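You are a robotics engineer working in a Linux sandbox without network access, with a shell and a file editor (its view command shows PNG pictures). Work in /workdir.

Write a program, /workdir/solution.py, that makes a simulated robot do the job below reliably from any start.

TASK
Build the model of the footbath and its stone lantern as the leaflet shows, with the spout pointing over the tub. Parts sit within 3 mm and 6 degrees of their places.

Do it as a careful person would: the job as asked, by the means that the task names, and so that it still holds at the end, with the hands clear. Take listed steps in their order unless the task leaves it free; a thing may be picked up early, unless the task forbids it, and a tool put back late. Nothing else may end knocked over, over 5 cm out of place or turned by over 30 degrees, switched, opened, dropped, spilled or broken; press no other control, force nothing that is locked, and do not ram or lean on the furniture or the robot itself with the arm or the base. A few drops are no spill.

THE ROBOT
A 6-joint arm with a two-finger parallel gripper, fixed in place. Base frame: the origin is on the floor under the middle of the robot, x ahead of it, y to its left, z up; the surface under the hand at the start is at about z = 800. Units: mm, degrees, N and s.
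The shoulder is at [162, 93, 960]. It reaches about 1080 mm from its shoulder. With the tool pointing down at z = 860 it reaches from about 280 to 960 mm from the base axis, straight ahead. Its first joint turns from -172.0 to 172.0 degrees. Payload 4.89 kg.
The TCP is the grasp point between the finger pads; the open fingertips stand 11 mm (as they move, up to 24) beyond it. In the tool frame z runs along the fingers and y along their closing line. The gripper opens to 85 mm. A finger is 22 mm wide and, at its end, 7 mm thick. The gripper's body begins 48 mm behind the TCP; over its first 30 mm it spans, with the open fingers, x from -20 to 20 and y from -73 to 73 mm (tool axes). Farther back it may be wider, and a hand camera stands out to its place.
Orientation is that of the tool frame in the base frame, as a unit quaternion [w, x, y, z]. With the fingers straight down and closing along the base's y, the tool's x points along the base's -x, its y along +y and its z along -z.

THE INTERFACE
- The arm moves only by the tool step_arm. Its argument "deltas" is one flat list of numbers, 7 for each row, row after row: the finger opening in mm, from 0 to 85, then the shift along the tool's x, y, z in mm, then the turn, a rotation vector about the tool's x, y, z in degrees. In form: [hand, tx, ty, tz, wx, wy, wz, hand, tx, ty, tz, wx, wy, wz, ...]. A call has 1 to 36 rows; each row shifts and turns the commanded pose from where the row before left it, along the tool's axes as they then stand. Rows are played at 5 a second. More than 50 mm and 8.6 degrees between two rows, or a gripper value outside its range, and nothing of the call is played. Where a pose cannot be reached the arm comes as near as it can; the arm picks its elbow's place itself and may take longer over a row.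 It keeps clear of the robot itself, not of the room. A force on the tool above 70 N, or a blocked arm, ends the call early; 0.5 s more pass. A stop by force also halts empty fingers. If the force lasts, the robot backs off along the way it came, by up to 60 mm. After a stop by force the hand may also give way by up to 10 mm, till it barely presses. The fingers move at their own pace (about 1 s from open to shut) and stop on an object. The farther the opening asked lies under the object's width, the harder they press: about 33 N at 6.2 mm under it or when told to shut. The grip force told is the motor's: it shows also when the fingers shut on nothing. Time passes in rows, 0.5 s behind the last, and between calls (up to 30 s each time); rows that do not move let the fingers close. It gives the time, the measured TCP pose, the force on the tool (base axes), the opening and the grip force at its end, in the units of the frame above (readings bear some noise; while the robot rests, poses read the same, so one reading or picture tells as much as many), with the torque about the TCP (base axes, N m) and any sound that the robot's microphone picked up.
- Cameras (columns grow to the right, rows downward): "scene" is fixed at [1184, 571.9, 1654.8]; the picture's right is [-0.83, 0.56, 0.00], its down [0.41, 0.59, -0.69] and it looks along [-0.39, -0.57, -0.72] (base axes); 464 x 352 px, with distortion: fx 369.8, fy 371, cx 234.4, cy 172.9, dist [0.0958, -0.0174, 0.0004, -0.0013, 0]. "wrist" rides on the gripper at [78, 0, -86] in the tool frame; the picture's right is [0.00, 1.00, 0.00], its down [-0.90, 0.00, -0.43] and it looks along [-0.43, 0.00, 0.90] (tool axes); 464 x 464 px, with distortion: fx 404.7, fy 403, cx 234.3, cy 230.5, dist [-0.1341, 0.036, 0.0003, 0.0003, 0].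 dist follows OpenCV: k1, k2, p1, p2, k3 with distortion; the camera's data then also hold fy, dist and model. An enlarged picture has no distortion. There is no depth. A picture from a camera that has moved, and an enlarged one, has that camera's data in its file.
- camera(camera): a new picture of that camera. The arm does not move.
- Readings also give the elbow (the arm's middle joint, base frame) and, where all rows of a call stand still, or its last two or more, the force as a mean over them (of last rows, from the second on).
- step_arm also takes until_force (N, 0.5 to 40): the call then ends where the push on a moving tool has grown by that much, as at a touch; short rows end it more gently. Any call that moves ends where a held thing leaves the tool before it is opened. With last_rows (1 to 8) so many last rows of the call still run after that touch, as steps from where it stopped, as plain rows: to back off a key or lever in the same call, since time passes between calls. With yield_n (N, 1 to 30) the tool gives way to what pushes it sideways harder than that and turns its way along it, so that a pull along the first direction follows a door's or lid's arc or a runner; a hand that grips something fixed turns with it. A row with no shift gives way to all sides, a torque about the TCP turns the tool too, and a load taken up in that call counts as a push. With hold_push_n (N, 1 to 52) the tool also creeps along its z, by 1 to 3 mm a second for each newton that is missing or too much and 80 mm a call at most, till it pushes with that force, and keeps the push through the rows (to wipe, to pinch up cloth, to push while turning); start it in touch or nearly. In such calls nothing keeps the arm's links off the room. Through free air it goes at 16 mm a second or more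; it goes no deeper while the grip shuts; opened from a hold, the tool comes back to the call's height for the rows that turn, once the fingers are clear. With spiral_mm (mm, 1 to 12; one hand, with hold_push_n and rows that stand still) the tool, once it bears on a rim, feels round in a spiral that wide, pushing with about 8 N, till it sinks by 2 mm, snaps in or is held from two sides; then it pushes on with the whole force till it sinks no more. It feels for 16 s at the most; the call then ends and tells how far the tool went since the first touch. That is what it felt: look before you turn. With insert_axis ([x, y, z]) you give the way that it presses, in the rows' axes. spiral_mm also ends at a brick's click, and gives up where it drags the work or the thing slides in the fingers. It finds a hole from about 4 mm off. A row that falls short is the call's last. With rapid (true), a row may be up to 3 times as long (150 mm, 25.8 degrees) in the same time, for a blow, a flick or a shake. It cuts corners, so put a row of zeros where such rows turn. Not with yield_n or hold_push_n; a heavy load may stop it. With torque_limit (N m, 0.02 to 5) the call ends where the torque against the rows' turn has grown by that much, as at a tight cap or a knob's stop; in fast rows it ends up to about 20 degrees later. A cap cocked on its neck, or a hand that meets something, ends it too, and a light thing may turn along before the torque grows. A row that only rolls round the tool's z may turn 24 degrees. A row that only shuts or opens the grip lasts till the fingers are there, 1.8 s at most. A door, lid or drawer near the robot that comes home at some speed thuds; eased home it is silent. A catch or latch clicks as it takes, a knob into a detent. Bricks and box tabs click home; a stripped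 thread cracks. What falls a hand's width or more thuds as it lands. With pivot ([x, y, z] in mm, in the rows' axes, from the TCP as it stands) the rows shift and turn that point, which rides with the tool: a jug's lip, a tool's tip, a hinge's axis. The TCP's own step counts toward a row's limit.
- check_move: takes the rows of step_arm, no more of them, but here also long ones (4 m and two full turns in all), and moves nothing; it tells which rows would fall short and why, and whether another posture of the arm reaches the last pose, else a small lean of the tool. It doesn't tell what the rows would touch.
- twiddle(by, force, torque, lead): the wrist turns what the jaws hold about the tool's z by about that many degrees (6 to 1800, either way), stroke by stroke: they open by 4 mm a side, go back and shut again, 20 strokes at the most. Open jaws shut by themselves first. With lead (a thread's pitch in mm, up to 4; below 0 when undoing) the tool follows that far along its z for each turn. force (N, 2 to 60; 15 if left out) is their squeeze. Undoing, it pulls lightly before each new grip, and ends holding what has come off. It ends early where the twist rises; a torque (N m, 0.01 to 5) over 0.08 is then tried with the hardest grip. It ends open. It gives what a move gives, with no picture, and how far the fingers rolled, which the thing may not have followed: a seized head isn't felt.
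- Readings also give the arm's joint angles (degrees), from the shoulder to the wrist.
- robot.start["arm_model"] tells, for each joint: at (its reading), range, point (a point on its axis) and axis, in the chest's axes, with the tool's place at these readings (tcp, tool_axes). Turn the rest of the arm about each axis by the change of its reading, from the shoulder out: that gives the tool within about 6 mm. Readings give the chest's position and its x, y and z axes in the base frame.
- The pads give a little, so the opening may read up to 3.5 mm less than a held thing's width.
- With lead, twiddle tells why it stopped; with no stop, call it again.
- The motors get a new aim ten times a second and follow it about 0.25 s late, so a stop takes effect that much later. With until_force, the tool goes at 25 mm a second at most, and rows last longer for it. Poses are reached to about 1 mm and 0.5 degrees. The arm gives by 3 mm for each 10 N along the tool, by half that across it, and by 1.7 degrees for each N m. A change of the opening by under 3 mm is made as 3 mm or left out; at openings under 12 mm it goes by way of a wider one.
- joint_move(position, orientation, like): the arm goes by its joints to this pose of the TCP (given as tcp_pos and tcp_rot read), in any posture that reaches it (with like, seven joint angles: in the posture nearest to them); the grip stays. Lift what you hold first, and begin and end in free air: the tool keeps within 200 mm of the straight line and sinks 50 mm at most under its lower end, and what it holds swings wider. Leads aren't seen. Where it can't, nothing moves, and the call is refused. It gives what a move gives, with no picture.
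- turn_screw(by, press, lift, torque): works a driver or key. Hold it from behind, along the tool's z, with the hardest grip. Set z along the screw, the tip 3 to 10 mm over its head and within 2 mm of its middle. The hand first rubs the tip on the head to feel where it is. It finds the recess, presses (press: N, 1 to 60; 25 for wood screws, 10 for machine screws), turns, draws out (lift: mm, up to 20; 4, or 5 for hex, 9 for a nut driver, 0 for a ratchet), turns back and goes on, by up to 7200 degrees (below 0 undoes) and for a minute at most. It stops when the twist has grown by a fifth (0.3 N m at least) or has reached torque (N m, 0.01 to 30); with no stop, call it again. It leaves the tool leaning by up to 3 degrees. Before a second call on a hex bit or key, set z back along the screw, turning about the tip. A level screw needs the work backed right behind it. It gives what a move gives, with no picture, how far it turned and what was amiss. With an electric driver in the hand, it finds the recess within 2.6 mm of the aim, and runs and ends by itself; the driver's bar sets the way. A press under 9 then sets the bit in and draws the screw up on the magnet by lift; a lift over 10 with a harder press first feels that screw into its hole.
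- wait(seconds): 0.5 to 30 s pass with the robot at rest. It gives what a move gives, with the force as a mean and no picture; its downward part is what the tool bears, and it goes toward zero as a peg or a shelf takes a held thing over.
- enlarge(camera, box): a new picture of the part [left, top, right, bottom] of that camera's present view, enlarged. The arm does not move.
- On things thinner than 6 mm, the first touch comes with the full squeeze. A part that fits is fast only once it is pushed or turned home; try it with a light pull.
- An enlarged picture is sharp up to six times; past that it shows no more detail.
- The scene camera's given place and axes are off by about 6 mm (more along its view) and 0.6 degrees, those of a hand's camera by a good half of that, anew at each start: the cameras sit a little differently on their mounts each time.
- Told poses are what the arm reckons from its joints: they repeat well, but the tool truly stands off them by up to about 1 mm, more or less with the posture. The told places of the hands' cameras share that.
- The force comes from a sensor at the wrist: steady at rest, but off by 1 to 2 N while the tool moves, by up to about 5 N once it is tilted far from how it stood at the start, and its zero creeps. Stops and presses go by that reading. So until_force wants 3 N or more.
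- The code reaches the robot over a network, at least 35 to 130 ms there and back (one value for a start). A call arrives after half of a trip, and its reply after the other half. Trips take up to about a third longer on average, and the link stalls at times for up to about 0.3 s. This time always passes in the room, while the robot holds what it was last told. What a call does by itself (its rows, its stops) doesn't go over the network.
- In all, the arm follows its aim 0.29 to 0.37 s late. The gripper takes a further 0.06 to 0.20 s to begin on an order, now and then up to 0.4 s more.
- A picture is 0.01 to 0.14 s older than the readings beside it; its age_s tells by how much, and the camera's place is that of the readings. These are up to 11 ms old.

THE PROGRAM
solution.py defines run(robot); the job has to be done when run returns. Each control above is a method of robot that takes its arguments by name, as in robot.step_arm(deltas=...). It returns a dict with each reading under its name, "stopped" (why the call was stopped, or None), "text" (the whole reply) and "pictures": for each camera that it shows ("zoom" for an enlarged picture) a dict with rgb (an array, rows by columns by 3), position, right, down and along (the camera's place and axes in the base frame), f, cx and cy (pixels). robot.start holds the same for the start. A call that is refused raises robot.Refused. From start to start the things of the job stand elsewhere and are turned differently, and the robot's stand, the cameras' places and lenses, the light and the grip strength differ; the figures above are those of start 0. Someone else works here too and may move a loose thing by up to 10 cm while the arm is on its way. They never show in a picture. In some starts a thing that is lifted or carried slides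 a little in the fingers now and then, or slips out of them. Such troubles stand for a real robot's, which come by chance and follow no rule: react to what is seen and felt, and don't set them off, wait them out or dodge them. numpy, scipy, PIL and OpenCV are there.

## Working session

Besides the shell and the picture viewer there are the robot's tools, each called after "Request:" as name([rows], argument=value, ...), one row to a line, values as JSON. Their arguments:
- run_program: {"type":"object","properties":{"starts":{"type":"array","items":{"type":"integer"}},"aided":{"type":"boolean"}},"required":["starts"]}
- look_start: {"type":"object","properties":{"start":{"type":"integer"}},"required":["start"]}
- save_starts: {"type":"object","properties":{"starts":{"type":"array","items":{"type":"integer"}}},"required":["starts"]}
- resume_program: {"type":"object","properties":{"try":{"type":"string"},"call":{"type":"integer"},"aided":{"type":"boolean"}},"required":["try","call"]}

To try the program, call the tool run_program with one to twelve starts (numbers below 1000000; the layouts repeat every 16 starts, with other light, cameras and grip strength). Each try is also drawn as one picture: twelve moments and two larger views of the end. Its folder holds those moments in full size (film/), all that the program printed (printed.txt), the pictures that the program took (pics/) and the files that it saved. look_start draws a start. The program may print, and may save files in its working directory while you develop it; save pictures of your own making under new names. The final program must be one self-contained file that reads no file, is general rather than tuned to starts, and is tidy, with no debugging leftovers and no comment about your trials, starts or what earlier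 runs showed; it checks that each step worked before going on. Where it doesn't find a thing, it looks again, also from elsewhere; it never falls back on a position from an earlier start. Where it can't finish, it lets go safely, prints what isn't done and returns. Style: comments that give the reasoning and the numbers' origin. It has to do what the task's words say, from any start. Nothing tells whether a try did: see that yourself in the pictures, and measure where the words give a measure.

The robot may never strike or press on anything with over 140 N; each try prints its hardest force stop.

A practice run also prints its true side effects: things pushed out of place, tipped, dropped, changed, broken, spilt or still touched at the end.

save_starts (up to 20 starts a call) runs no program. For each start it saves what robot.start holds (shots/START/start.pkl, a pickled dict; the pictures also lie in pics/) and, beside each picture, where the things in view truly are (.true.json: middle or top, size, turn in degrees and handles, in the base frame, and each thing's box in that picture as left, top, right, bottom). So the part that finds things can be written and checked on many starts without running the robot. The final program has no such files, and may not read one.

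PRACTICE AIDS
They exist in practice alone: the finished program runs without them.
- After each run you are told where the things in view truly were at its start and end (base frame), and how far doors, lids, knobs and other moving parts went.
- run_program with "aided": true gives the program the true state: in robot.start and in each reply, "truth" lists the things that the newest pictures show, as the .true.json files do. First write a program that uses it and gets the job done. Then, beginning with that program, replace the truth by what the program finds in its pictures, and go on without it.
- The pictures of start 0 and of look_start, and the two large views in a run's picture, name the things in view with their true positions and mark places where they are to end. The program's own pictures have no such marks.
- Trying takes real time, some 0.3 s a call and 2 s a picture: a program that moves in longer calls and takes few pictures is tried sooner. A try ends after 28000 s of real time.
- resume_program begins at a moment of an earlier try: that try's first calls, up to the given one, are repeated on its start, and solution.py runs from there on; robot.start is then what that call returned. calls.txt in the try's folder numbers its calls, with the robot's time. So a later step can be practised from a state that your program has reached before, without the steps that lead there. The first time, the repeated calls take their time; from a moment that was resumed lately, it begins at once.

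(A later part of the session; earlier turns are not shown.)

```bash
cd /workdir && cat src/e_fit.py src/ea_locate.py src/f_grip.py
```

```text
# ------------------------------------------------- fitting shapes to pictures

def solve_edges(rows, offsets, strengths, worth, reach, sigma, gone):
    """The step that best brings each point onto one of the edges found beside it.
    sigma is how far each unknown is expected to stray, gone how far it already has."""
    step = np.zeros(rows.shape[1])
    for width in reach * np.array([0.8, 0.6, 0.45, 0.35, 0.35]):
        weights = strengths ** 2 / (1 + ((offsets - (rows @ step)[:, None]) / width) ** 2) ** 2
        pick = np.arange(len(rows)), weights.argmax(1)
        weighted = rows.T * (weights[pick] * worth)
        step = np.linalg.solve(weighted @ rows + np.diag(sigma ** -2.0), weighted @ offsets[pick] - gone / sigma ** 2)
    return step


def motion_rows(points, across, frame):
    """How far the points move across their edges for each mm and degree of the frame."""
    lever = np.cross(points - frame[:3, 3], across) * np.pi / 180
    return np.hstack([across @ frame[:3, :3], lever @ frame[:3, :3]])


def refine(bodies, views, others, frame, sigma, reaches=(2.0, 1.2, 0.7)):
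    """The common move that lays the bodies' edges on those in the pictures.
    sigma gives the expected error along and about the frame's axes."""
    move, gone, sigma = np.eye(4), np.zeros(6), np.array(sigma, float)
    for reach in reaches:
        moved, readings = [Body(body.shape, move @ body.pose) for body in bodies], []
        for view in views:
            points, along, sure = view.outlines(moved, others)
            if len(points) >= 8:
                across, offsets, strengths = view.edges_across(points, along, reach)
                # Neighbouring points err alike, so a picture counts as 30 readings of 0.1 mm and 0.3 pixels.
                scale = view.scale(points)
                worth = np.where(sure, 1.0, 0.5) * min(0.5, 30 / len(points)) / (0.1 ** 2 + (0.3 / scale) ** 2)
                readings.append((motion_rows(points, across, move @ frame), offsets, strengths, worth, scale))
        if readings:
            *columns, scale = map(np.concatenate, zip(*readings))
            step = solve_edges(*columns, max(reach, 1.5 / scale.mean()), sigma, gone)
            move, gone = move @ frame @ nudge(step) @ inverse(frame), gone + step
    return move


def edge_shares(points, along, view):
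    """Each point's share in the outline's two main directions, so that
    a beam's ends count for as much as its long sides."""
    tangent = unit(view.project(points + along) - view.project(points))
    shares = (tangent @ np.linalg.eigh(tangent.T @ tangent)[1]) ** 2 + 0.003
    return shares / shares.sum(0)


def support(body, view, others):
    """How much of the body's sure edges the picture shows where they should be, from 0 to 1."""
    points, along, sure = view.outline(body, others)
    if sure.sum() < 8:
        return 0.0
    _, offsets, strengths = view.edges_across(points[sure], along[sure], 1.0)
    slack = np.hypot(0.5, 0.9 / view.scale(body.middle))
    found = (np.minimum(1, 1.5 * strengths) * np.exp(-(offsets / slack) ** 4)).max(1)
    return float(np.sort(found @ edge_shares(points[sure], along[sure], view)) @ (0.7, 0.3))


def edge_nearness(points, along, moves, view, distances, slack):
    """For each move and each point of an edge, whether it comes to lie within about
    slack mm of an edge of the same direction in the picture, from 0 to 1."""
    moved = carry_each(moves, points)
    pixels = view.project(moved)
    tangent = view.project(carry_each(moves, points + along)) - pixels
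    direction = np.round(np.arctan2(tangent[..., 1], tangent[..., 0]) * 8 / np.pi).astype(int) % 8
    u, v = np.moveaxis(np.clip(pixels.round().astype(int), 0, view.size - 1), -1, 0)
    distance = distances[direction, v, u] / max(1.5, slack * view.scale(moved.mean((0, 1))))
    return view.within(pixels) / (1 + distance ** 2)


def match(body, moves, view, others, slack):
    """For each small move of the body, how near to edges it brings its outline."""
    points, along, sure = view.outline(body, others)
    every = sure.sum() // 130 + 1
    points, along = points[sure][::every], along[sure][::every]
    if len(points) < 8:
        return np.zeros(len(moves))
    return edge_nearness(points, along, moves, view, view.edge_distances, slack) @ edge_shares(points, along, view).mean(1)


def grid_of_moves(frame, *ranges):
    """All moves made of these shifts along and turns about the frame's axes, the least first."""
    steps = np.stack(np.meshgrid(*ranges), -1).reshape(-1, 6).astype(float)
    return frame @ nudge(steps[np.argsort(lengths(steps))]) @ inverse(frame)


def span(reach, step):
    return np.arange(-round(reach / step), round(reach / step) + 1) * float(step)


def contrast(body, moves, view, others, paint, slack):
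    """For each small move of the body, how much more of the paint lies slack mm
    inside the border of its painted faces than as far outside. Bare wood goes by its edges."""
    points, along, _ = view.outline(body, others)
    across = unit(np.cross(along, view.eye - points))
    mask, step = view.painted([body]).astype(int), across * 2 / view.scale(body.middle)
    side = view.sample(mask, points + step) - view.sample(mask, points - step)
    keep = np.flatnonzero(side)
    keep = keep[::len(keep) // 70 + 1]
    if len(keep) < 8:
        return match(body, moves, view, others, 0.75 * slack)
    inward = across[keep] * side[keep, None] * slack
    inside, outside = (view.sample(paint, carry_each(moves, points[keep] + way)) for way in (inward, -inward))
    return (inside - outside).mean(1)


def likeness(body, view, others):
    """How well the picture shows the body, from 0 to 1: by its edges, by its paint
    where it should be, and by the lack of that paint around it."""
    free = ~view.cover(others, fingers=True)
    inside = ndimage.binary_erosion(view.painted([body]), iterations=2) & free
    around = distance_from(view.cover([body])) / view.scale(body.middle)
    around = (around > 1.5) & (around < 5) & free
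    edges = support(body, view, others)
    if inside.sum() < 30 or around.sum() < 30:
        return edges * 0.8
    paint = view.paint(body.shape.paints)
    return edges * float(np.clip(0.15 + paint[inside].mean() - 1.5 * paint[around].mean(), 0, 1))


def track(body, view, others, reach, yaw):
    """Looks for a resting body within so many mm and degrees. Returns (support, body)."""
    shape, step = body.shape, max(0.5, reach / 6)
    moves = grid_of_moves(frame_at(carry(body.pose, shape.paint_middle)), span(reach, step), span(reach, step),
                          0, 0, 0, span(yaw, min(3, 80 / shape.radius)))
    body = Body(shape, moves[match(body, moves, view, others, step).argmax()] @ body.pose)
    body.pose = refine([body], [view], others, frame_at(body.middle), (3, 3, 0.1, 0.05, 0.05, 4)) @ body.pose
    return support(body, view, others), body


def track_in_hand(part, view, others, frame):
    """Measures a held part, which may have slid along the pads or turned between them;
    `frame` is the tool's, set where they touch. Returns (score, part)."""
    def fit(move, play, handicap):
        moved = Body(part.shape, move @ part.pose)
        moved.pose = refine([moved], [view], others, frame, (0.2 + play, 0.15, play, 0.1, play, 0.3), (1.0, 0.6)) @ moved.pose
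        return support(moved, view, others) - handicap, moved

    fits = [fit(np.eye(4), 0.08, 0.0)]
    if fits[0][0] < 0.9:
        # One picture tells depth poorly, so a slide must explain it the better the longer it is.
        for reach, swing in ((5, 3), (12, 24)):
            moves = grid_of_moves(frame, span(reach, reach / 10), 0, span(reach, reach / 10), 0, span(swing, swing ** 0.25), 0)
            far = lengths(carry_each(moves, part.corners) - part.corners).max(1)
            handicaps = 0.04 + 0.025 * np.sqrt(far)
            scores = match(part, moves, view, others, reach / 10) - handicaps
            fits += [fit(moves[k], reach / 10, handicaps[k]) for k in np.argsort(-scores)[:40:8]]
    return likeliest(fits)


def likeliest(fits):
    return max(fits, key=lambda fit: fit[0], default=(0.0, None))


def search(shape, spot, reach, view, others):
    """Looks for the shape, upright on the table but turned any way, with its paint within
    `reach` of the line of sight to the spot. Returns (likeness, body)."""
    step = max(1.5, reach / (8 if shape.paints & PAINTS.keys() else 20), shape.paint_length / 50)
    yaw = min(15.0, np.degrees(3.5 * step / shape.paint_length))
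    paint = np.where(view.cover(others, fingers=True), np.float32(0.3), view.paint(shape.paints))
    paint = cv2.GaussianBlur(paint, (0, 0), 0.5 * step * view.scale(spot))
    centre = view.ground(view.project(spot), TABLE + shape.paint_middle[2])
    moves = grid_of_moves(frame_at(centre), span(reach, step), span(reach, step), 0, 0, 0, 0)
    found = []
    for way in np.arange(0, 360 / shape.turns, yaw):
        body = Body(shape, shift(*centre) @ turn(z=way) @ shift(*-shape.paint_middle))
        scores = contrast(body, moves, view, [], paint, step)
        found.append((scores.max(), Body(shape, moves[scores.argmax()] @ body.pose)))
    found.sort(key=lambda fit: -fit[0])
    bodies = [track(body, view, others, 1.5 * step, yaw)[1] for score, body in found[:4]
              if score > max(0.2, 0.8 * found[0][0])]
    return likeliest((likeness(body, view, others), body) for body in bodies)


def solve_mount(views, base, others):
    """The base's pose and the correction of the camera's that best explain the pictures."""
    # What is known beforehand: the base lies flat on the table, the camera is off by about 3 mm and 0.4 degrees.
    rows = [np.diag(1 / np.array([8, 8, 0.5, 0.03, 0.03, 2, 3, 3, 4, 0.4, 0.4, 0.4]))]
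    offsets = [rows[0][2] * (TABLE - base.pose[2, 3])]
    clear = Counter()
    for view in views:
        view.fingers = view.fingers[2:]     # the pads must not count as hidden by themselves
        # A picture counts as 12 readings: of 0.5 mm on the base, which shares the arm's error, and 0.3 on the pads.
        for body, reach, error in ((base, 10, 0.5), (Body(PADS, view.tool), 8, 0.3)):
            frame = frame_at(body.middle, view.pose)
            moves = grid_of_moves(frame, span(reach, 1.2), span(reach, 1.2), span(10, 2), 0, 0, 0)
            seen = Body(body.shape, moves[match(body, moves, view, others, 1.0).argmax()] @ body.pose)
            seen.pose = refine([seen], [view], others, frame, (3, 3, 4, 1, 1, 1)) @ seen.pose
            if support(seen, view, others) > 0.55:
                points, along, _ = view.outline(seen, others)
                across = unit(np.cross(along, view.eye - points)) * np.sqrt(12 / len(points)) / error
                rows.append(np.hstack([motion_rows(points, across, base.pose) * (body is base),
                                       -motion_rows(points, across, view.pose)]))
                offsets.append(((points - carry(body.pose @ inverse(seen.pose), points)) * across).sum(1))
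                clear[body.shape.name] += 1
    if clear["base"] < 3:
        raise Trouble("too few clear pictures of the base to set the camera right")
    step = np.linalg.lstsq(np.vstack(rows), np.concatenate(offsets), rcond=None)[0]
    return base.pose @ nudge(step[:6]), nudge(step[6:])


def stray_paint(view, paints, known):
    """The patches of these paints that lie clear of the known bodies."""
    return blobs(view, (view.paint(paints) > 0.5) & (distance_from(view.cover(known, fingers=True)) >= 5))


def blobs(view, mask):
    """The mask's sharp-edged patches. Each is given by its border, taken as 12 mm
    over the table, and its area in mm2."""
    mask = mask.astype(np.uint8)
    mask = ndimage.binary_fill_holes(cv2.morphologyEx(mask, cv2.MORPH_CLOSE, np.ones((5, 5)))).astype(np.uint8)
    mask = cv2.morphologyEx(mask, cv2.MORPH_OPEN, np.ones((5, 5)))
    for contour in cv2.findContours(mask, cv2.RETR_EXTERNAL, cv2.CHAIN_APPROX_NONE)[0]:
        u, v = contour[:, 0].T
        points = view.ground(contour[:, 0], TABLE + 12)
        area = cv2.contourArea(points[:, :2].astype(np.float32))
        if area > 100 and (view.edge_distances[:, v, u].min(0) < 3).mean() > 0.35:     # glare has no edges
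            yield points, area


def extent(points):
    """The middle and the (width, length) of the smallest rectangle round the points, seen from above."""
    middle, sides, _ = cv2.minAreaRect(points[:, :2].astype(np.float32))
    return np.array([*middle, points[0, 2]]), np.sort(sides)


# ------------------------------------------- finding a part that lies any way

class Clues:
    """What a picture shows of a missing part's faces of these paints, beyond what the known bodies account for."""

    def __init__(self, shape, paints, view, known):
        self.shape, self.view, self.filling = shape, view, shape.filling(paints)
        blind = distance_from(view.cover([body for body in known if body.shape is LEAFLET], fingers=True)) < 5
        self.open = ~blind & ~view.cover([body for body in known if body.shape in KIT])
        strange = np.array([distance_from(mask) for mask in view.edges & ~view.traced(known) & ~blind])
        self.strange = strange.min(0) < 2
        self.distances = np.minimum(strange, view.edge_distances + 1.5)     # known edges count for less
        # A pixel speaks for the part (1) or against it (-1); neither where it could be hidden or look like another.
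        alike = paints | (GREYS if paints & GREYS else set())
        self.votes = np.where(view.paint(paints) > 0.5, 1.0, -1.0 * self.open)
        self.votes[blind | (distance_from(view.painted(known, alike | {"hole"})) < 4)] = 0
        # Grey on the grey base, and bare wood anywhere, is given away by its edges alone.
        masked = (view.painted(known, alike & {"plate"}) | ("wood" in alike)) & self.open & (self.votes < 1)
        outlined = ndimage.binary_fill_holes(ndimage.binary_closing(self.strange, iterations=8))
        self.votes[masked] = 0.6 * ndimage.binary_opening(outlined, iterations=4)[masked]
        self.soft = cv2.GaussianBlur(self.votes, (0, 0), 2)
        self.soft[[0, -1]] = self.soft[:, [0, -1]] = 0

    def score(self, poses, slack):
        """How well the part at each pose would explain the paint and the edges."""
        every = len(self.shape.edge_points[0]) // 110 + 1
        points, along, *normals = (column[::every] for column in self.shape.edge_points[:4])
        eyes = np.einsum("pi,pij->pj", self.view.eye - poses[:, :3, 3], poses[:, :3, :3])
        first, second = (eyes @ normal.T > (points * normal).sum(1) for normal in normals)
        shown = (first != second) | first & (normals[0] == normals[1]).all(1)
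        near = edge_nearness(points, along, poses, self.view, self.distances, slack)
        return ((near * shown).sum(1) / (shown.sum(1) + 1)
                + self.view.sample(self.soft, carry_each(poses, self.filling)).mean(1))

    def agreement(self, body):
        """For each pixel that the body would take up, whether it is painted or bare as it should be."""
        inside = ndimage.binary_erosion(self.view.cover([body]), iterations=2) & self.open
        return (self.view.painted([body]) == (self.view.paint(body.shape.paints) > 0.3))[inside]


def guess_poses(shape, spot, clues, random, count=5000):
    """Two sets of poses that put the shape where the pictures agree that something is:
    turned any way, and resting on the table, on the base or in its holes."""
    cells = np.stack(np.meshgrid(span(100, 4), span(100, 4), np.arange(3, 170, 4)), -1).reshape(-1, 3) + (*spot[:2], TABLE)
    votes = sum(clue.view.sample(clue.soft, cells) for clue in clues) - lengths((cells - spot)[:, :2]) / 150
    cells = cells[votes >= votes.max() - 0.3 * abs(votes.max())]
    tumbled = nudge(np.hstack([np.zeros((count, 3)), Rotation.random(count, random).as_rotvec(degrees=True)]))
    resting = nudge(random.uniform(0, 360, (count, 1)) * (0, 0, 0, 0, 0, 1)) @ random.choice(shape.rests, count)
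    resting[:, 2, 3] += random.choice((0, 0, DECK, DECK - 8), count)
    for poses, free in ((tumbled, 3), (resting, 2)):
        # Where it shows whole its middle is the cells' middle; else any of its points may be in any cell.
        share = random.uniform(0, 1, (count, 1))
        own, seen = ((1 - share) * points.mean(0) + share * random.choice(points, count)
                     for points in (clues[0].filling, cells))
        poses[:, :free, 3] = (seen - np.einsum("pij,pj->pi", poses[:, :3, :3], own))[:, :free]
    return tumbled, resting


def climb(shape, poses, may_tilt, clues, random):
    """Betters the best of the guesses by random steps, first of 4 mm and
    at last of 0.7. Returns the five best that are unlike each other."""
    def score(batch, slack):
        sunk = np.maximum(0, TABLE - 1 - carry_each(batch, shape.corners)[..., 2].min(1))
        return np.mean([clue.score(batch, slack) for clue in clues], 0) - 0.03 * sunk

    scores = np.concatenate([score(batch, 3.0) for batch in np.split(poses, 5)])
    poses, centre = poses[np.argsort(-scores)[:120]], shift(*shape.middle)
    for size in np.geomspace(4, 0.7, 6):
        scores = score(poses, size)
        for _ in range(12):
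            shifts, turns = random.normal(0, size, (2, len(poses), 3)) * (random.uniform(size=(2, len(poses), 3)) < 0.4)
            turns = turns / shape.girths if may_tilt else turns[:, :1] * poses[:, 2, :3] / shape.radius
            tried = poses @ centre @ nudge(np.hstack([shifts, np.degrees(turns)])) @ inverse(centre)
            new = score(tried, size)
            poses[new > scores], scores = tried[new > scores], np.maximum(scores, new)
    best = []
    for pose in poses[np.argsort(-scores)]:
        if len(best) < 5 and all(shape.apart(pose, other) > 10 for other in best):
            best.append(pose)
    return best


def backing(body, views, others):
    """The body's support in several pictures, each counting by how much of it it shows."""
    weights = [view.outline(body, others)[2].sum() for view in views]
    return float(np.dot(weights, [support(body, view, others) for view in views]) / max(sum(weights), 20 * len(views), 1))


def credit(body, clues, others):
    """The body's backing, lessened if its paint is wrong, if its edges are
    mostly those of known things, or if it lies inside one."""
    agreement = np.concatenate([[0]] + [clue.agreement(body) for clue in clues]).mean()
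    novelty = np.concatenate([[0]] + [clue.view.sample(clue.strange, clue.view.outline(body, others)[0]) for clue in clues]).mean()
    # Upright, it may have dropped into a hole, or a beam over a peg.
    joint = 3 if body.shape.tilt(body.pose) > 20 else 4.5 if body.shape in (SHORT_BEAM, LONG_BEAM) else 11
    sunk = max(0.0, body.depth_in([]) - 1.5, body.depth_in(others) - joint)
    return (backing(body, [clue.view for clue in clues], others)
            * min(1.0, 0.25 + agreement) * min(1.0, 0.4 + 2 * novelty) - 0.05 * sunk)


def locate(shape, paints, spot, views, others):
    """Finds the shape near the spot in pictures from several sides. Returns (score, body)."""
    random = np.random.default_rng(0)
    clues = [Clues(shape, paints, view, others) for view in views]
    tumbled, resting = guess_poses(shape, spot, clues, random)
    fits = []
    for pose in climb(shape, tumbled, True, clues, random) + climb(shape, resting, False, clues, random):
        body = Body(shape, pose)
        body.pose = refine([body], views, others, frame_at(body.middle), (3, 3, 3, 8, 8, 8), (3.0, 2.0, 1.2, 0.8)) @ pose
        fits.append((credit(body, clues, others), body.settled()))
    return likeliest(fits)


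# -------------------------------------------------------- choosing a grip

AIR = 4.0       # between each open pad and the part
SQUEEZE = 8.0       # asked under the part's width: the full grip comes at 6.2 mm
APPROACH = 50.0     # the hand comes and goes along its fingers for so far


class Grip:
    """The tool's pose in the part's frame, the width between the pads, and the
    middle of what they touch (tool frame)."""

    def __init__(self, pose, width, contact, cost, air=AIR):
        self.pose, self.width, self.contact, self.cost = pose, width, contact, cost
        self.opening = width + 2 * air


# The leaflet is taken 20 mm inside the top edge of its board, with the hand in the board's plane.
LEAFLET_GRIPS = [
    Grip(shift(x, 141, 245.6) @ turn(x=-29.6) @ turn(y=lean) @ DOWN @ turn(z=flip) @ shift(z=-20), 4.0, 15 * Z,
         0.05 * abs(lean) + 0.02 * abs(x), 22.0)
    for x in (-190, -100, 0, 100, 190) for lean in (-60, -40, -20, 0, 20, 40, 60) for flip in (0, 180)
    if abs(lean) <= 20 or lean * x > 150 * abs(lean)]


@lru_cache(maxsize=None)
def grips(shape):
    """All grips on the shape's flats, in groups that share the tool's direction. A grip costs
    the more the less of the pads it uses, the sooner a sliding part would leave
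    their tips, and the farther it is from the centre of mass."""
    groups = []
    for axis, low, high, *frame in shape.flats:
        across, low, high = np.eye(3)[axis], np.array(low, float), np.array(high, float)
        centre, width = (low + high) / 2, high[axis] - low[axis]
        ranges = [np.arange(a + 0.5, b) if k != axis else centre[k] for k, (a, b) in enumerate(zip(low, high))]
        face = np.stack(np.meshgrid(*ranges), -1).reshape(-1, 3) - centre       # a point for each mm2
        for tilt in np.arange(0, 360, 7.5):
            along = carry(turn(*across * tilt), Y if axis == 2 else -Z)
            way = shift(*centre)
            way[:3, :3] = np.stack([np.cross(across, along), across, along], 1)
            points, group = face @ way[:3, :3], []
            way = frame[0] @ way if frame else way
            for side in (0, -7, 7, -16, 16, -30, 30):
                strip = points[np.abs(points[:, 0] - side) < 11]
                for depth in (5, 6, 7.3, 9.3, 11, 13, 16, 20, 25) if len(strip) else ():
                    tip = strip[:, 2].min() - 0.5 + depth
                    touched, place = strip[strip[:, 2] < tip], np.array([side, 0, tip - fingertip(width)])
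                    if len(touched) >= 60:
                        lever = carry(way, touched.mean(0)) - shape.balance
                        cost = (150 / len(touched) + 6 / depth + 0.02 * depth
                                + 0.04 * norm(lever[:2]) + 0.02 * abs(side))
                        group.append(Grip(way @ shift(*place), width, touched.mean(0) - place, cost))
            if group:
                groups += [group, [Grip(grip.pose @ turn(z=180), width, grip.contact * (-1, 1, 1), grip.cost)
                                   for grip in group]]
    return groups


class Site:
    """A part at some pose, and how well the hand gets at it there."""

    def __init__(self, body, room):
        self.body, self.room = body, room
        self.near = room.skin[lengths(room.skin - body.middle) < 240]
        self.own = carry(body.pose, body.shape.skin)
        self._costs = {}

    def lean_cost(self, grip):
        lean = angle(self.body.pose[:3, :3] @ grip.pose[:3, 2], -Z)
        return 0.015 * lean + (lean / 45) ** 2 if lean < 70 else np.inf

    def cost(self, grip):
        """0 with 5 mm or more to spare all round, infinite with under 1.2 mm or out of reach."""
        if grip not in self._costs:
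            gap = self._gap(self.body.pose @ grip.pose, grip)
            self._costs[grip] = 2 / gap - 0.4 if gap >= 1.2 else np.inf
        return self._costs[grip]

    def _gap(self, tool, grip):
        gap, height = 5.0, hand_height(tool, grip.width - 1)
        # Open, the hand moves along its fingers; shut, it moves straight up or down with the part.
        passes = [(tool @ shift(z=-back), grip.opening) for back in (0, 15, 30, APPROACH)]
        passes += [(shift(z=up) @ tool, grip.width) for up in (0, 15, 30, APPROACH)]
        if height < 1.2 or any(self.room.link_gap(passes[k][0]) < LINK_MARGIN for k in (0, 3, 7)):
            return 0.0
        if min(hand_gap(carry(inverse(pose), self.own), opening) for pose, opening in passes[:3]) < 1.5:
            return 0.0
        near = self.near[self.near[:, 2] > TABLE + height - 1.2]      # heights are known well enough for that
        for pose, opening in passes:
            gap = min(gap, hand_gap(carry(inverse(pose), near), opening))
            if gap < 1.2:
                break
        return gap


def choose_grip(source, goals, penalty):
    """The best (grip, goal) that takes the part at the source and sets it
    at one of the goals, or None. penalty(grip, goal) adds to a direction's cost."""
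    options = []
    for group in grips(source.body.shape):
        for goal in goals:
            cost = source.lean_cost(group[0]) + goal.lean_cost(group[0])
            if cost < np.inf:
                cost += penalty(group[len(group) // 10], goal)
                options += [(cost + grip.cost, grip, goal) for grip in group]
    least, best = np.inf, None
    for cost, grip, goal in sorted(options, key=lambda option: option[0]):
        if cost >= least:
            break
        cost += source.cost(grip)
        if cost < least and cost + goal.cost(grip) < least:
            least, best = cost + goal.cost(grip), (grip, goal)
    return best
```

```bash
cd /workdir && cat src/g_shop.py src/i_build.py
```

```text
# ------------------------------------------------------ finding the things

SURE = 0.62     # right fits have a likeness of 0.7 to 1, wrong ones under 0.6


class Shop:
    """What is known of the room, and the looking that keeps it true."""

    def __init__(self, robot):
        self.arm = Arm(robot)
        self.eyes = Eyes(robot, self.arm)
        scene = robot.start["pictures"]["scene"]
        position, along = np.array(scene["position"]), np.array(scene["along"])
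        self.centre = position + along * (TABLE - position[2]) / along[2]       # where to look first
        self.last_seen = {}     # for each kind of part, where one last went missing
        self.bodies = []        # all that stands in the room
        self.held = None        # the part in the hand, with its pose in the tool's frame
        self.base = self.rack = self.leaflet = self.leaflet_home = self.table = None

    def model(self):
        return [self.base] + [body for body in self.bodies if body.seat is not None]

    def loose(self):
        return [body for body in self.bodies if body.shape in KIT and body.seat is None]

    def on_base(self, body):
        return self.base.overhangs(carry(body.pose, body.shape.rough)).any()

    def missing(self):
        """The kinds of the parts whose places are not known."""
        known = Counter(body.shape for body in self.bodies + [self.held] if body)
        return list((Counter(KIT) - known).elements())

    def forget(self, body):
        self.bodies.remove(body)
        self.last_seen[body.shape] = body.middle

    def go(self, tool):
        self.follow(self.route(tool))

    def route(self, tool):
        find = partial(Room(self.bodies).route, self.arm.tool, tool, max(self.arm.opening, self.arm.asked))
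        if self.held:
            # A part is carried low and 60 mm beside the eaves rather than high over the roof.
            bypass = carry(self.base.pose, [(-110, -125, 0), (110, -125, 0)])
            find = partial(find, carry(self.held.pose, self.held.shape.rough), bypass)
        return find() or find(tight=True)

    def follow(self, route):
        if route is None:
            raise Trouble("there is no clear way")
        stopped = self.arm.play(route, still=3)
        self.check_hold()
        if stopped:
            raise Bumped(f"the arm was stopped on its way ({stopped})")

    def check_hold(self):
        # With nothing between them the fingers get to the opening asked, 8 mm under the part's width.
        if self.held and (self.arm.lost_hold or self.arm.opening < self.arm.asked + 2):
            raise Dropped("it left the fingers")

    def face(self, point, distance, lean=0, bearing=0, roll=None):
        """Brings the camera that far from the point to look at it, leaning about so much: toward
        the bearing, or else any way but with the last joint at `roll`. Returns whether it could."""
        arm, room = self.arm, Room(self.bodies)
        # Till they are found, the hand stays above the leaflet (264 mm high) and the racked posts (102).
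        lowest = 290 if not self.leaflet else 130 if not self.rack else 30
        # Pitched by 8 degrees, the camera has the point midway between the fingers and the picture's top.
        behind = DOWN @ shift(z=-distance) @ turn(x=-8) @ inverse(self.eyes.mount)
        wanted, options = carry(turn(z=bearing) @ turn(y=lean), Z), []
        for slant, side, spin in itertools.product((6, 18, 30, 42), range(0, 360, 45), range(0, 360, 20)):
            way = turn(z=side) @ turn(y=slant)
            tool = shift(*point) @ way @ turn(z=spin - side) @ behind
            found = posture(tool)
            if found and hand_height(tool, 85) > lowest:
                effort = 0.12 * abs(found[0] - arm.roll) + 0.3 * angle(tool[:3, 2], -Z)
                cost = (1 + lean / 20) * angle(way[:3, 2], wanted) + effort if roll is None else abs(slant - lean) + abs(found[0] - roll)
                options.append((cost, tool))
        blinds = [body for body in self.bodies if body is self.leaflet or not body.overhangs(point[None])[0]]
        tools = (tool for _, tool in sorted(options, key=lambda option: option[0])
                 if room.free(tool, 85, None, 22) and self.eyes.sight(tool, 85).shows(point[None], blinds)[0])
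        for tool in itertools.islice(tools, 3):
            route = self.route(tool)
            if route:
                with contextlib.suppress(OutOfReach):
                    self.follow(route)
                    if arm.asked < 85:
                        arm.fingers(85)
                    return True
        return False

    def look_round(self, point, radius):
        """Pictures from four sides of what lies within the radius round the point."""
        return [self.eyes.wide() for bearing in (45, 135, 225, 315)
                if any(self.face(point, distance + 1.2 * radius, 35, bearing) for distance in (240, 320))]

    def sweep(self, centre, notice, done):
        """Looks over the table, from the centre outward, and hands each picture to `notice` till
        `done`. If that was not enough it looks once more, from nearer and from other places."""
        for distance in (430, 320):
            cells = np.stack(np.meshgrid(span(640, 40), span(640, 40), DECK + 2), -1).reshape(-1, 3) + self.centre
            radius = lengths((cells - SHOULDER)[:, :2])
            cells = cells[(radius > 300) & (radius < 1080) & (lengths(cells - self.centre) < 660)]
            if self.leaflet:
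                cells = cells[~self.leaflet.overhangs(cells)]
            aims, last = cells, centre
            while len(aims) and len(cells) and not done():
                # A picture takes in about 0.4 of its distance round its aim.
                gain = (cdist(aims, cells) < 0.4 * distance) @ np.exp(-lengths((cells - centre)[:, :2]) / 250)
                if gain.max() < 0.4:
                    break
                last = aims[(gain / (1 + lengths(aims - last) / 1500)).argmax()]
                aims = aims[lengths(aims - last) > 90]
                if self.face(last, distance):
                    view = self.eyes.wide()
                    notice(view)
                    steep = lengths((cells - view.eye)[:, :2]) < 0.75 * distance
                    cells = cells[~(steep & view.shows(cells, self.bodies, 60))]
        return done()

    def seek(self, shape):
        """Looks for a part that has fallen or been moved, outward from where it was last
        known and then in the model from its sides. Returns whether it was found."""
        def found():
            return shape not in self.missing()

        def notice(view):
            patches = blobs(view, Clues(shape, paints, view, self.bodies).votes > 0.5)
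            for points, _ in sorted(patches, key=lambda patch: -patch[1]):
                spot, size = extent(points)
                if (not found() and size[1] < 2.5 * shape.radius + 40 and self.table.overhangs(spot[None], 120)[0]
                        and all(norm(spot - other) > 30 for other in examined)):
                    examined.append(spot)
                    # It lies on the first thing that the line of sight meets.
                    ray = np.array([view.ground(view.project(spot), z) for z in TABLE + np.arange(170, 0, -8)])
                    self.examine(shape, paints, ray[np.r_[view.hidden(ray[1:], self.bodies), True].argmax()])

        # Bare wood gives many false leads, so it is looked for last.
        for paints in [shape.paints - {"wood"}] + [shape.paints] * ("wood" in shape.paints):
            examined = []
            if not self.sweep(self.last_seen.get(shape, self.centre), notice, found):
                self.examine(shape, paints, self.base.middle + 25 * Z)
        return found()

    def examine(self, shape, paints, spot):
        """Adds the part if it lies near the spot. Where that is in doubt, it looks again, better aimed."""
        for _ in range(2):
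            views = self.look_round(spot, shape.radius)
            score, body = locate(shape, paints, spot, views, self.bodies) if len(views) > 1 else (0, None)
            if score > SURE:
                self.bodies.append(body)
            if not 0.4 < score <= SURE:
                break
            spot = body.middle

    def notice_parts(self, view):
        """Adds what the picture shows of the rack and of the upright parts not found yet."""
        if not self.rack:
            self._notice_rack(view)
        fingers = distance_from(view.cover([], fingers=True)) < 10
        for paints in ({"red"}, {"brown"}, {"water"}, {"green"}, {"slate", "stone", "yellow"}, {"white"}):
            for points, _ in stray_paint(view, paints, self.bodies):
                spot, size = extent(points)
                whole = view.within(view.project(points)).all() and not view.sample(fingers, points).any()
                # Cut off, one part could pass for another; only the roof is over 100 mm wide.
                if not (whole or size[0] > 100) or not 280 < norm((spot - SHOULDER)[:2]) < 1150:
                    continue
                guesses = []
                for shape in dict.fromkeys(self.missing()):
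                    plan = extent(shape.painted)[1]
                    # Seen from aside, a thing looks longer by up to its height.
                    fits = (0.6 * plan < size).all() and (size < 1.3 * plan + np.ptp(shape.painted[:, 2]) + 60).all()
                    if shape.paints & paints and shape not in (POST, GABLE) and fits:
                        guesses.append((shape, spot, 6 + np.abs(size - plan).max() / 2))
                if guesses:
                    close = self.eyes.close(points, 22)
                    score, body = likeliest(search(*guess, close, self.bodies) for guess in guesses)
                    if score > SURE and body.depth_in(self.bodies) < 3 and self._explains(body, points, view):
                        self.bodies.append(body)

    @staticmethod
    def _explains(body, points, view):
        """Whether the body takes up most of the patch, not just one end of a longer part."""
        return view.sample(ndimage.binary_dilation(view.cover([body]), iterations=5), points).mean() > 0.4

    def notice_base(self, view):
        # Till the base shows where the table is, the warmer part of the picture stands in for it.
        tones = view.tones[view.tones[..., 2] > np.percentile(view.tones[..., 2], 30)]
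        order = np.argsort(tones[:, 0] - tones[:, 1])
        view.tint = np.median(tones[order[len(order) * 7 // 10:len(order) * 9 // 10], :2], 0)
        _, base = likeliest(search(BASE, points.mean(0), 8, view, [])
                            for points, area in stray_paint(view, {"green"}, []) if 1200 < area < 3000)   # the moss
        if not base:
            return
        # The camera is not set right yet, so the base may seem a few mm off the table.
        seeming = refine([base], [view], [], frame_at(base.middle), (3, 3, 5, 0.5, 0.5, 1), (3.0, 2.0, 1.2)) @ base.pose
        if support(Body(BASE, seeming), view, []) > SURE:
            plate = view.cover([base])
            around = ndimage.binary_dilation(plate, iterations=40) & ~view.cover([base], fingers=True)
            self.eyes.tint = np.median(view.tones[around][:, :2], 0)
            self.base, self.centre = base, base.middle * (1, 1, 0) + TABLE * Z
            self.bodies.append(base)

    def _notice_rack(self, view):
        for points, _ in stray_paint(view, {"brown"}, self.bodies):
            spot, size = extent(points)
            gables = [patch for patch, _ in stray_paint(view, {"white"}, self.bodies) if norm(patch.mean(0) - spot) < 90]
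            if gables and size[0] > 25 and view.within(view.project(spot), 60):
                score, rack = search(FULL_RACK, spot, 70, view, self.bodies)
                if score > 0.55 * SURE:      # bare wood on a wooden table shows fewer of its edges
                    self.rack = Body(RACK, rack.pose)
                    self.bodies += [self.rack] + [Body(shape, rack.pose @ pose) for shape, pose in RACKED]
                    return

    def find_leaflet(self, guess):
        """Finds the leaflet's white board within 120 mm of the guess, from before both its ends."""
        views = [self.eyes.wide() for side in (-1, 1)
                 if any(self.face(carry(guess, (side * x, -100, 0)), distance) for x in (170, 50) for distance in (470, 380))]
        leaflet, score = Body(LEAFLET, guess), 0
        others = without(self.bodies, self.leaflet)
        for reach, step, yaws in ((120, 8, span(15, 3)), (10, 2, span(3, 0.5))):
            moves = grid_of_moves(leaflet.pose, span(reach, step), span(reach, step), 0, 0, 0, yaws)
            scores = np.zeros(len(moves))
            for view in views:
                white = view.paint({"white"}) * ~view.cover(others, fingers=True)
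                scores += contrast(leaflet, moves, view, [], cv2.GaussianBlur(white, (0, 0), step / 2), step)
            leaflet.pose, score = moves[scores.argmax()] @ leaflet.pose, scores.max()
        if score < 0.6:
            raise Trouble("the leaflet's stand was not found, so the arm could not keep clear of it")
        self.leaflet, self.bodies = leaflet, others + [leaflet]

    def calibrate(self):
        """Finds how the camera truly sits on the hand: only then are the pads seen where they
        are, and the base in the same place from far and near with the hand rolled any way."""
        side = -1 if self.arm.roll > 0 else 1
        views = [self.eyes.wide() for roll, distance in ((-135, 400), (-135, 250), (-45, 250), (45, 400), (45, 250), (135, 250))
                 if self.face(self.base.middle + 10 * Z, distance, 25, roll=side * roll)]
        self.base.pose, correction = solve_mount(views, self.base, [self.leaflet])
        self.eyes.mount = self.eyes.mount @ correction

    def survey(self):
        """Finds the base, the leaflet and the parts, knowing nothing beforehand."""
        self.bodies, self.base, self.rack, self.leaflet = [], None, None, None
        self.follow(between(self.arm.tool, shift(z=max(0, TABLE + 330 - self.arm.tool[2, 3])) @ self.arm.tool))
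        if not self.sweep(self.centre, self.notice_base, lambda: self.base):
            raise Trouble("the base was not found")
        self.find_leaflet(self.base.pose @ shift(22, 160))     # it stands along the base's long side
        self.calibrate()
        self.find_leaflet(self.leaflet.pose)
        self.leaflet_home = self.leaflet.pose
        self.sweep(self.centre, self.notice_parts, lambda: not self.missing())
        # The base is square to the table, so the rectangle round all that stands there is table too.
        corners = carry(inverse(self.base.pose), np.vstack([body.corners for body in self.bodies]))
        self.table = Body(Shape("table", [block("wood", *((z, *np.ptp(corners, axis=0)[:2]) for z in (-1, 0)))]),
                          self.base.pose @ shift(*middle_of(corners)[:2]))
        for shape in self.missing():
            self.seek(shape)


# --------------------------------------------------------------- building

# Where to try a joint, nearest first: each try takes an error of about 0.6 mm. The camera
# judges least well along the tool's x.
PROBES = sorted(((i + j / 2, 0.87 * j, 0) for i in range(-3, 4) for j in range(-1, 2)),
                key=lambda at: np.hypot(at[0], 1.3 * at[1]))
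ATTEMPTS = 36       # for each step: enough to take a dozen parts off and on again to get at a fallen one


class Builder(Handler):
    """Sets the parts into the model."""

    def __init__(self, robot):
        super().__init__(robot)
        self.shaken = False     # whether something may have hit the model since it was last looked over

    def track_model(self, view, others):
        """Follows the base, which a part that rubs on it may drag along by a few mm."""
        model, frame = self.model(), frame_at(self.base.middle)
        points, along, sure = view.outlines(model, others)
        if sure.sum() < 60:     # the part in the hand hides it
            return
        moves = grid_of_moves(frame, span(6, 1), span(6, 1), 0, 0, 0, span(3, 0.75))
        scores = edge_nearness(points[sure], along[sure], moves, view, view.edge_distances, 1.0).mean(1)
        move = moves[scores.argmax() if scores.max() > scores[0] + 0.08 else 0]
        moved = [Body(body.shape, move @ body.pose) for body in model]
        move = refine(moved, [view], others, frame, (1, 1, 0.2, 0.02, 0.02, 0.5)) @ move
        for body in model:
            body.pose = move @ body.pose

    def aim(self, seat, depth):
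        """With the part just over its seat, measures both in one picture, so that the
        camera's and the arm's errors cancel. Returns the tool pose that seats it."""
        goal = self.base.pose @ seat
        self.follow(between(self.arm.tool, shift(z=depth + 4) @ goal @ inverse(self.held.pose), 12))
        corners = carry(goal, self.held.shape.corners)
        view = self.eyes.close(np.vstack([corners, corners + (depth + 4) * Z]), 15)
        part = self.look_in_hand(view)
        move = refine(self.model(), [view], [part], frame_at(goal[:3, 3]), (0.7, 0.7, 0.2, 0.02, 0.02, 0.2))
        return move @ goal @ inverse(self.held.pose)

    def feel_in(self, tool, depth):
        """Lowers the part into its joint. Returns how far it stays above its seat."""
        arm = self.arm
        arm.line(shift(z=depth + 3) @ tool)
        proud = self.lower(tool, 4)
        if proud < 2 or self.held.shape is ROOF:      # pressed and rubbed round, the roof would tip between the pads
            return proud
        arm.play([], still=3, hold_push_n=10, spiral_mm=2.5, insert_axis=[float(n) for n in -arm.tool[2, :3]])
        self.check_hold()
        arm.line(shift(z=0.5 + 0.3 * max(0.0, arm.force[2])) @ arm.tool)
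        return self.lower(shift(z=tool[2, 3] - arm.tool[2, 3]) @ arm.tool, 6)

    def insert(self, seat, depth):
        """Sets the held part into its seat on the base."""
        arm = self.arm
        self.go(shift(z=APPROACH) @ self.base.pose @ seat @ inverse(self.held.pose))
        part = self.look_in_hand()
        self.track_model(self.eyes.wide(), [part])
        rim = 0.0
        for probe in PROBES[:13 if part.shape is ROOF else 5]:
            tool = self.aim(seat, depth)
            if Room(self.bodies).gap(shift(z=2) @ tool, self.grip.width) == 0:
                raise Trouble("it has slid too far between the pads")
            proud = self.feel_in(shift(*carry(turn(z=heading(tool[:3, 0])), probe)) @ tool, depth)
            # It is home when it bears at the seat's height, or the joint's depth under where it met the rim.
            if proud < max(2.5, min(rim - depth + 1.5, depth - 2)):
                return
            rim = max(rim, proud)
            arm.line(shift(z=max(2, depth + 4 - proud)) @ arm.tool, 8, 0)
        raise Misfit("it did not go into its joint")

    def seating(self, body, views):
        """How well the pictures show the part at its seat, within the joint's play, from 0 to 1."""
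        others = without(self.bodies, body)
        move = refine([body], views, others, frame_at(body.middle), (1, 1, 0.3, 0.7, 0.7, 1.5))
        return backing(Body(body.shape, move @ body.pose), views, others)

    def look_over(self, point):
        views = self.look_round(point, 70)
        for view in views:
            self.track_model(view, [])
        return views

    def inspect(self, body):
        """Checks a part on top of the model from all sides. Out of place, it counts as missing again."""
        if self.seating(body, self.look_over(body.middle)) < SURE and body is not self.base:
            self.forget(body)

    def inspect_all(self):
        """Checks the whole model. Much of it is hidden or in shade, so a part counts
        as loose again only if it is plainly seen beside its seat."""
        views = self.look_over(self.base.middle + 30 * Z)
        for body in self.model()[1:]:
            others, seating = without(self.bodies, body), self.seating(body, views)
            if seating < SURE and sum(view.outline(body, others)[2].sum() > 20 for view in views) > 1:
                score, seen = locate(body.shape, body.shape.paints, body.middle, views, others)
                if score > max(SURE, seating + 0.2) and body.shape.apart(seen.pose, body.pose) > 3:
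                    body.pose, body.seat = seen.pose, None
        self.shaken = False

    def goals(self, shape, seat):
        return [self.base.pose @ seat @ like for like in shape.likes]

    def open_steps(self):
        return [(shape, seat, depth) for shape, seat, depth in STEPS
                if not any(body.shape is shape and shape.apart(body.seat, seat) < 1 for body in self.model()[1:])]

    def next_part(self, shape, goals):
        """Of the loose parts of that kind the nearest that can be set straight away;
        but first of all one that has fallen on the base."""
        if shape in self.missing():
            self.seek(shape)
        parts = sorted((body for body in self.loose() if body.shape is shape),
                       key=lambda body: norm(body.middle - self.base.middle))
        if not parts:
            raise Lost("it was not found")
        return next((body for body in parts if self.on_base(body) or self.plan(body, goals)), parts[0])

    def try_step(self, shape, seat, depth):
        """Does the step and checks it, or does the next thing that it needs."""
        goals = self.goals(shape, seat)
        body = self.next_part(shape, goals)
        for stray in filter(self.on_base, without(self.loose(), body)):
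            self.work_free(stray, self.goals(*next(step[:2] for step in self.open_steps() if step[0] is stray.shape)))
            return
        if shape.apart(body.pose, goals[0]) > 2:        # else it has dropped right into its joint
            if not self.plan(body, goals):
                self.work_free(body, goals)
                return
            seat = inverse(self.base.pose) @ self.take(body, goals)
            self.insert(seat, depth)
            body = self.let_go()
        body.pose, body.seat = self.base.pose @ seat, seat
        self.track_model(self.eyes.wide(), [])
        if self.seating(body, [self.eyes.close(body.corners, 15)]) < SURE:
            self.inspect(body)
        if self.shaken:
            self.inspect_all()

    def recover(self, trouble):
        """Frees the hand, and forgets what can no longer be trusted."""
        arm = self.arm
        self.shaken |= isinstance(trouble, (Dropped, Bumped))
        if isinstance(trouble, Dropped):
            self.last_seen[self.held.shape], self.held = arm.tool[:3, 3], None
        if arm.tool[2, 3] < TABLE + 150:
            arm.line(shift(z=30) @ arm.tool, 10, until_force=15)
        if self.held:
            self.put_away()
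        if isinstance(trouble, Bumped) and self.table:
            self.review()
        if isinstance(trouble, Misfit):
            self.inspect(self.model()[-1])

    def persist(self, action, done, attempts=ATTEMPTS):
        """Repeats the action till done() holds, putting right what goes wrong."""
        trouble = None
        for _ in range(attempts):
            try:
                if trouble:
                    self.recover(trouble)
                    trouble = None
                if done():
                    return
                action()
            except Lost:
                raise
            except Trouble as new_trouble:
                trouble = new_trouble
        raise trouble or Trouble("it took too many attempts")

    def build(self):
        self.persist(self.survey, lambda: self.table, 4)
        for left in reversed(range(len(STEPS))):
            self.persist(lambda: self.try_step(*self.open_steps()[0]), lambda: len(self.open_steps()) <= left)

    def leaflet_is_home(self):
        return lengths(self.leaflet.corners - carry(self.leaflet_home, LEAFLET.corners)).max() < 20

    def tidy_up(self):
        if self.held:
            self.recover(None)
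        if self.table:
            self.persist(lambda: self.slide_leaflet(self.leaflet_home), self.leaflet_is_home)
            self.face(self.base.middle + 60 * Z, 380)


def run(robot):
    builder = Builder(robot)
    try:
        builder.build()
        print("The footbath and its lantern are built.")
    except (Trouble, robot.Refused) as trouble:
        print(f"Stopped, as {trouble}. Not set:", ", ".join(shape.name for shape, _, _ in builder.open_steps()))
    try:
        builder.tidy_up()
    except (Trouble, robot.Refused) as trouble:
        print(f"Not tidied up, as {trouble}.")
```

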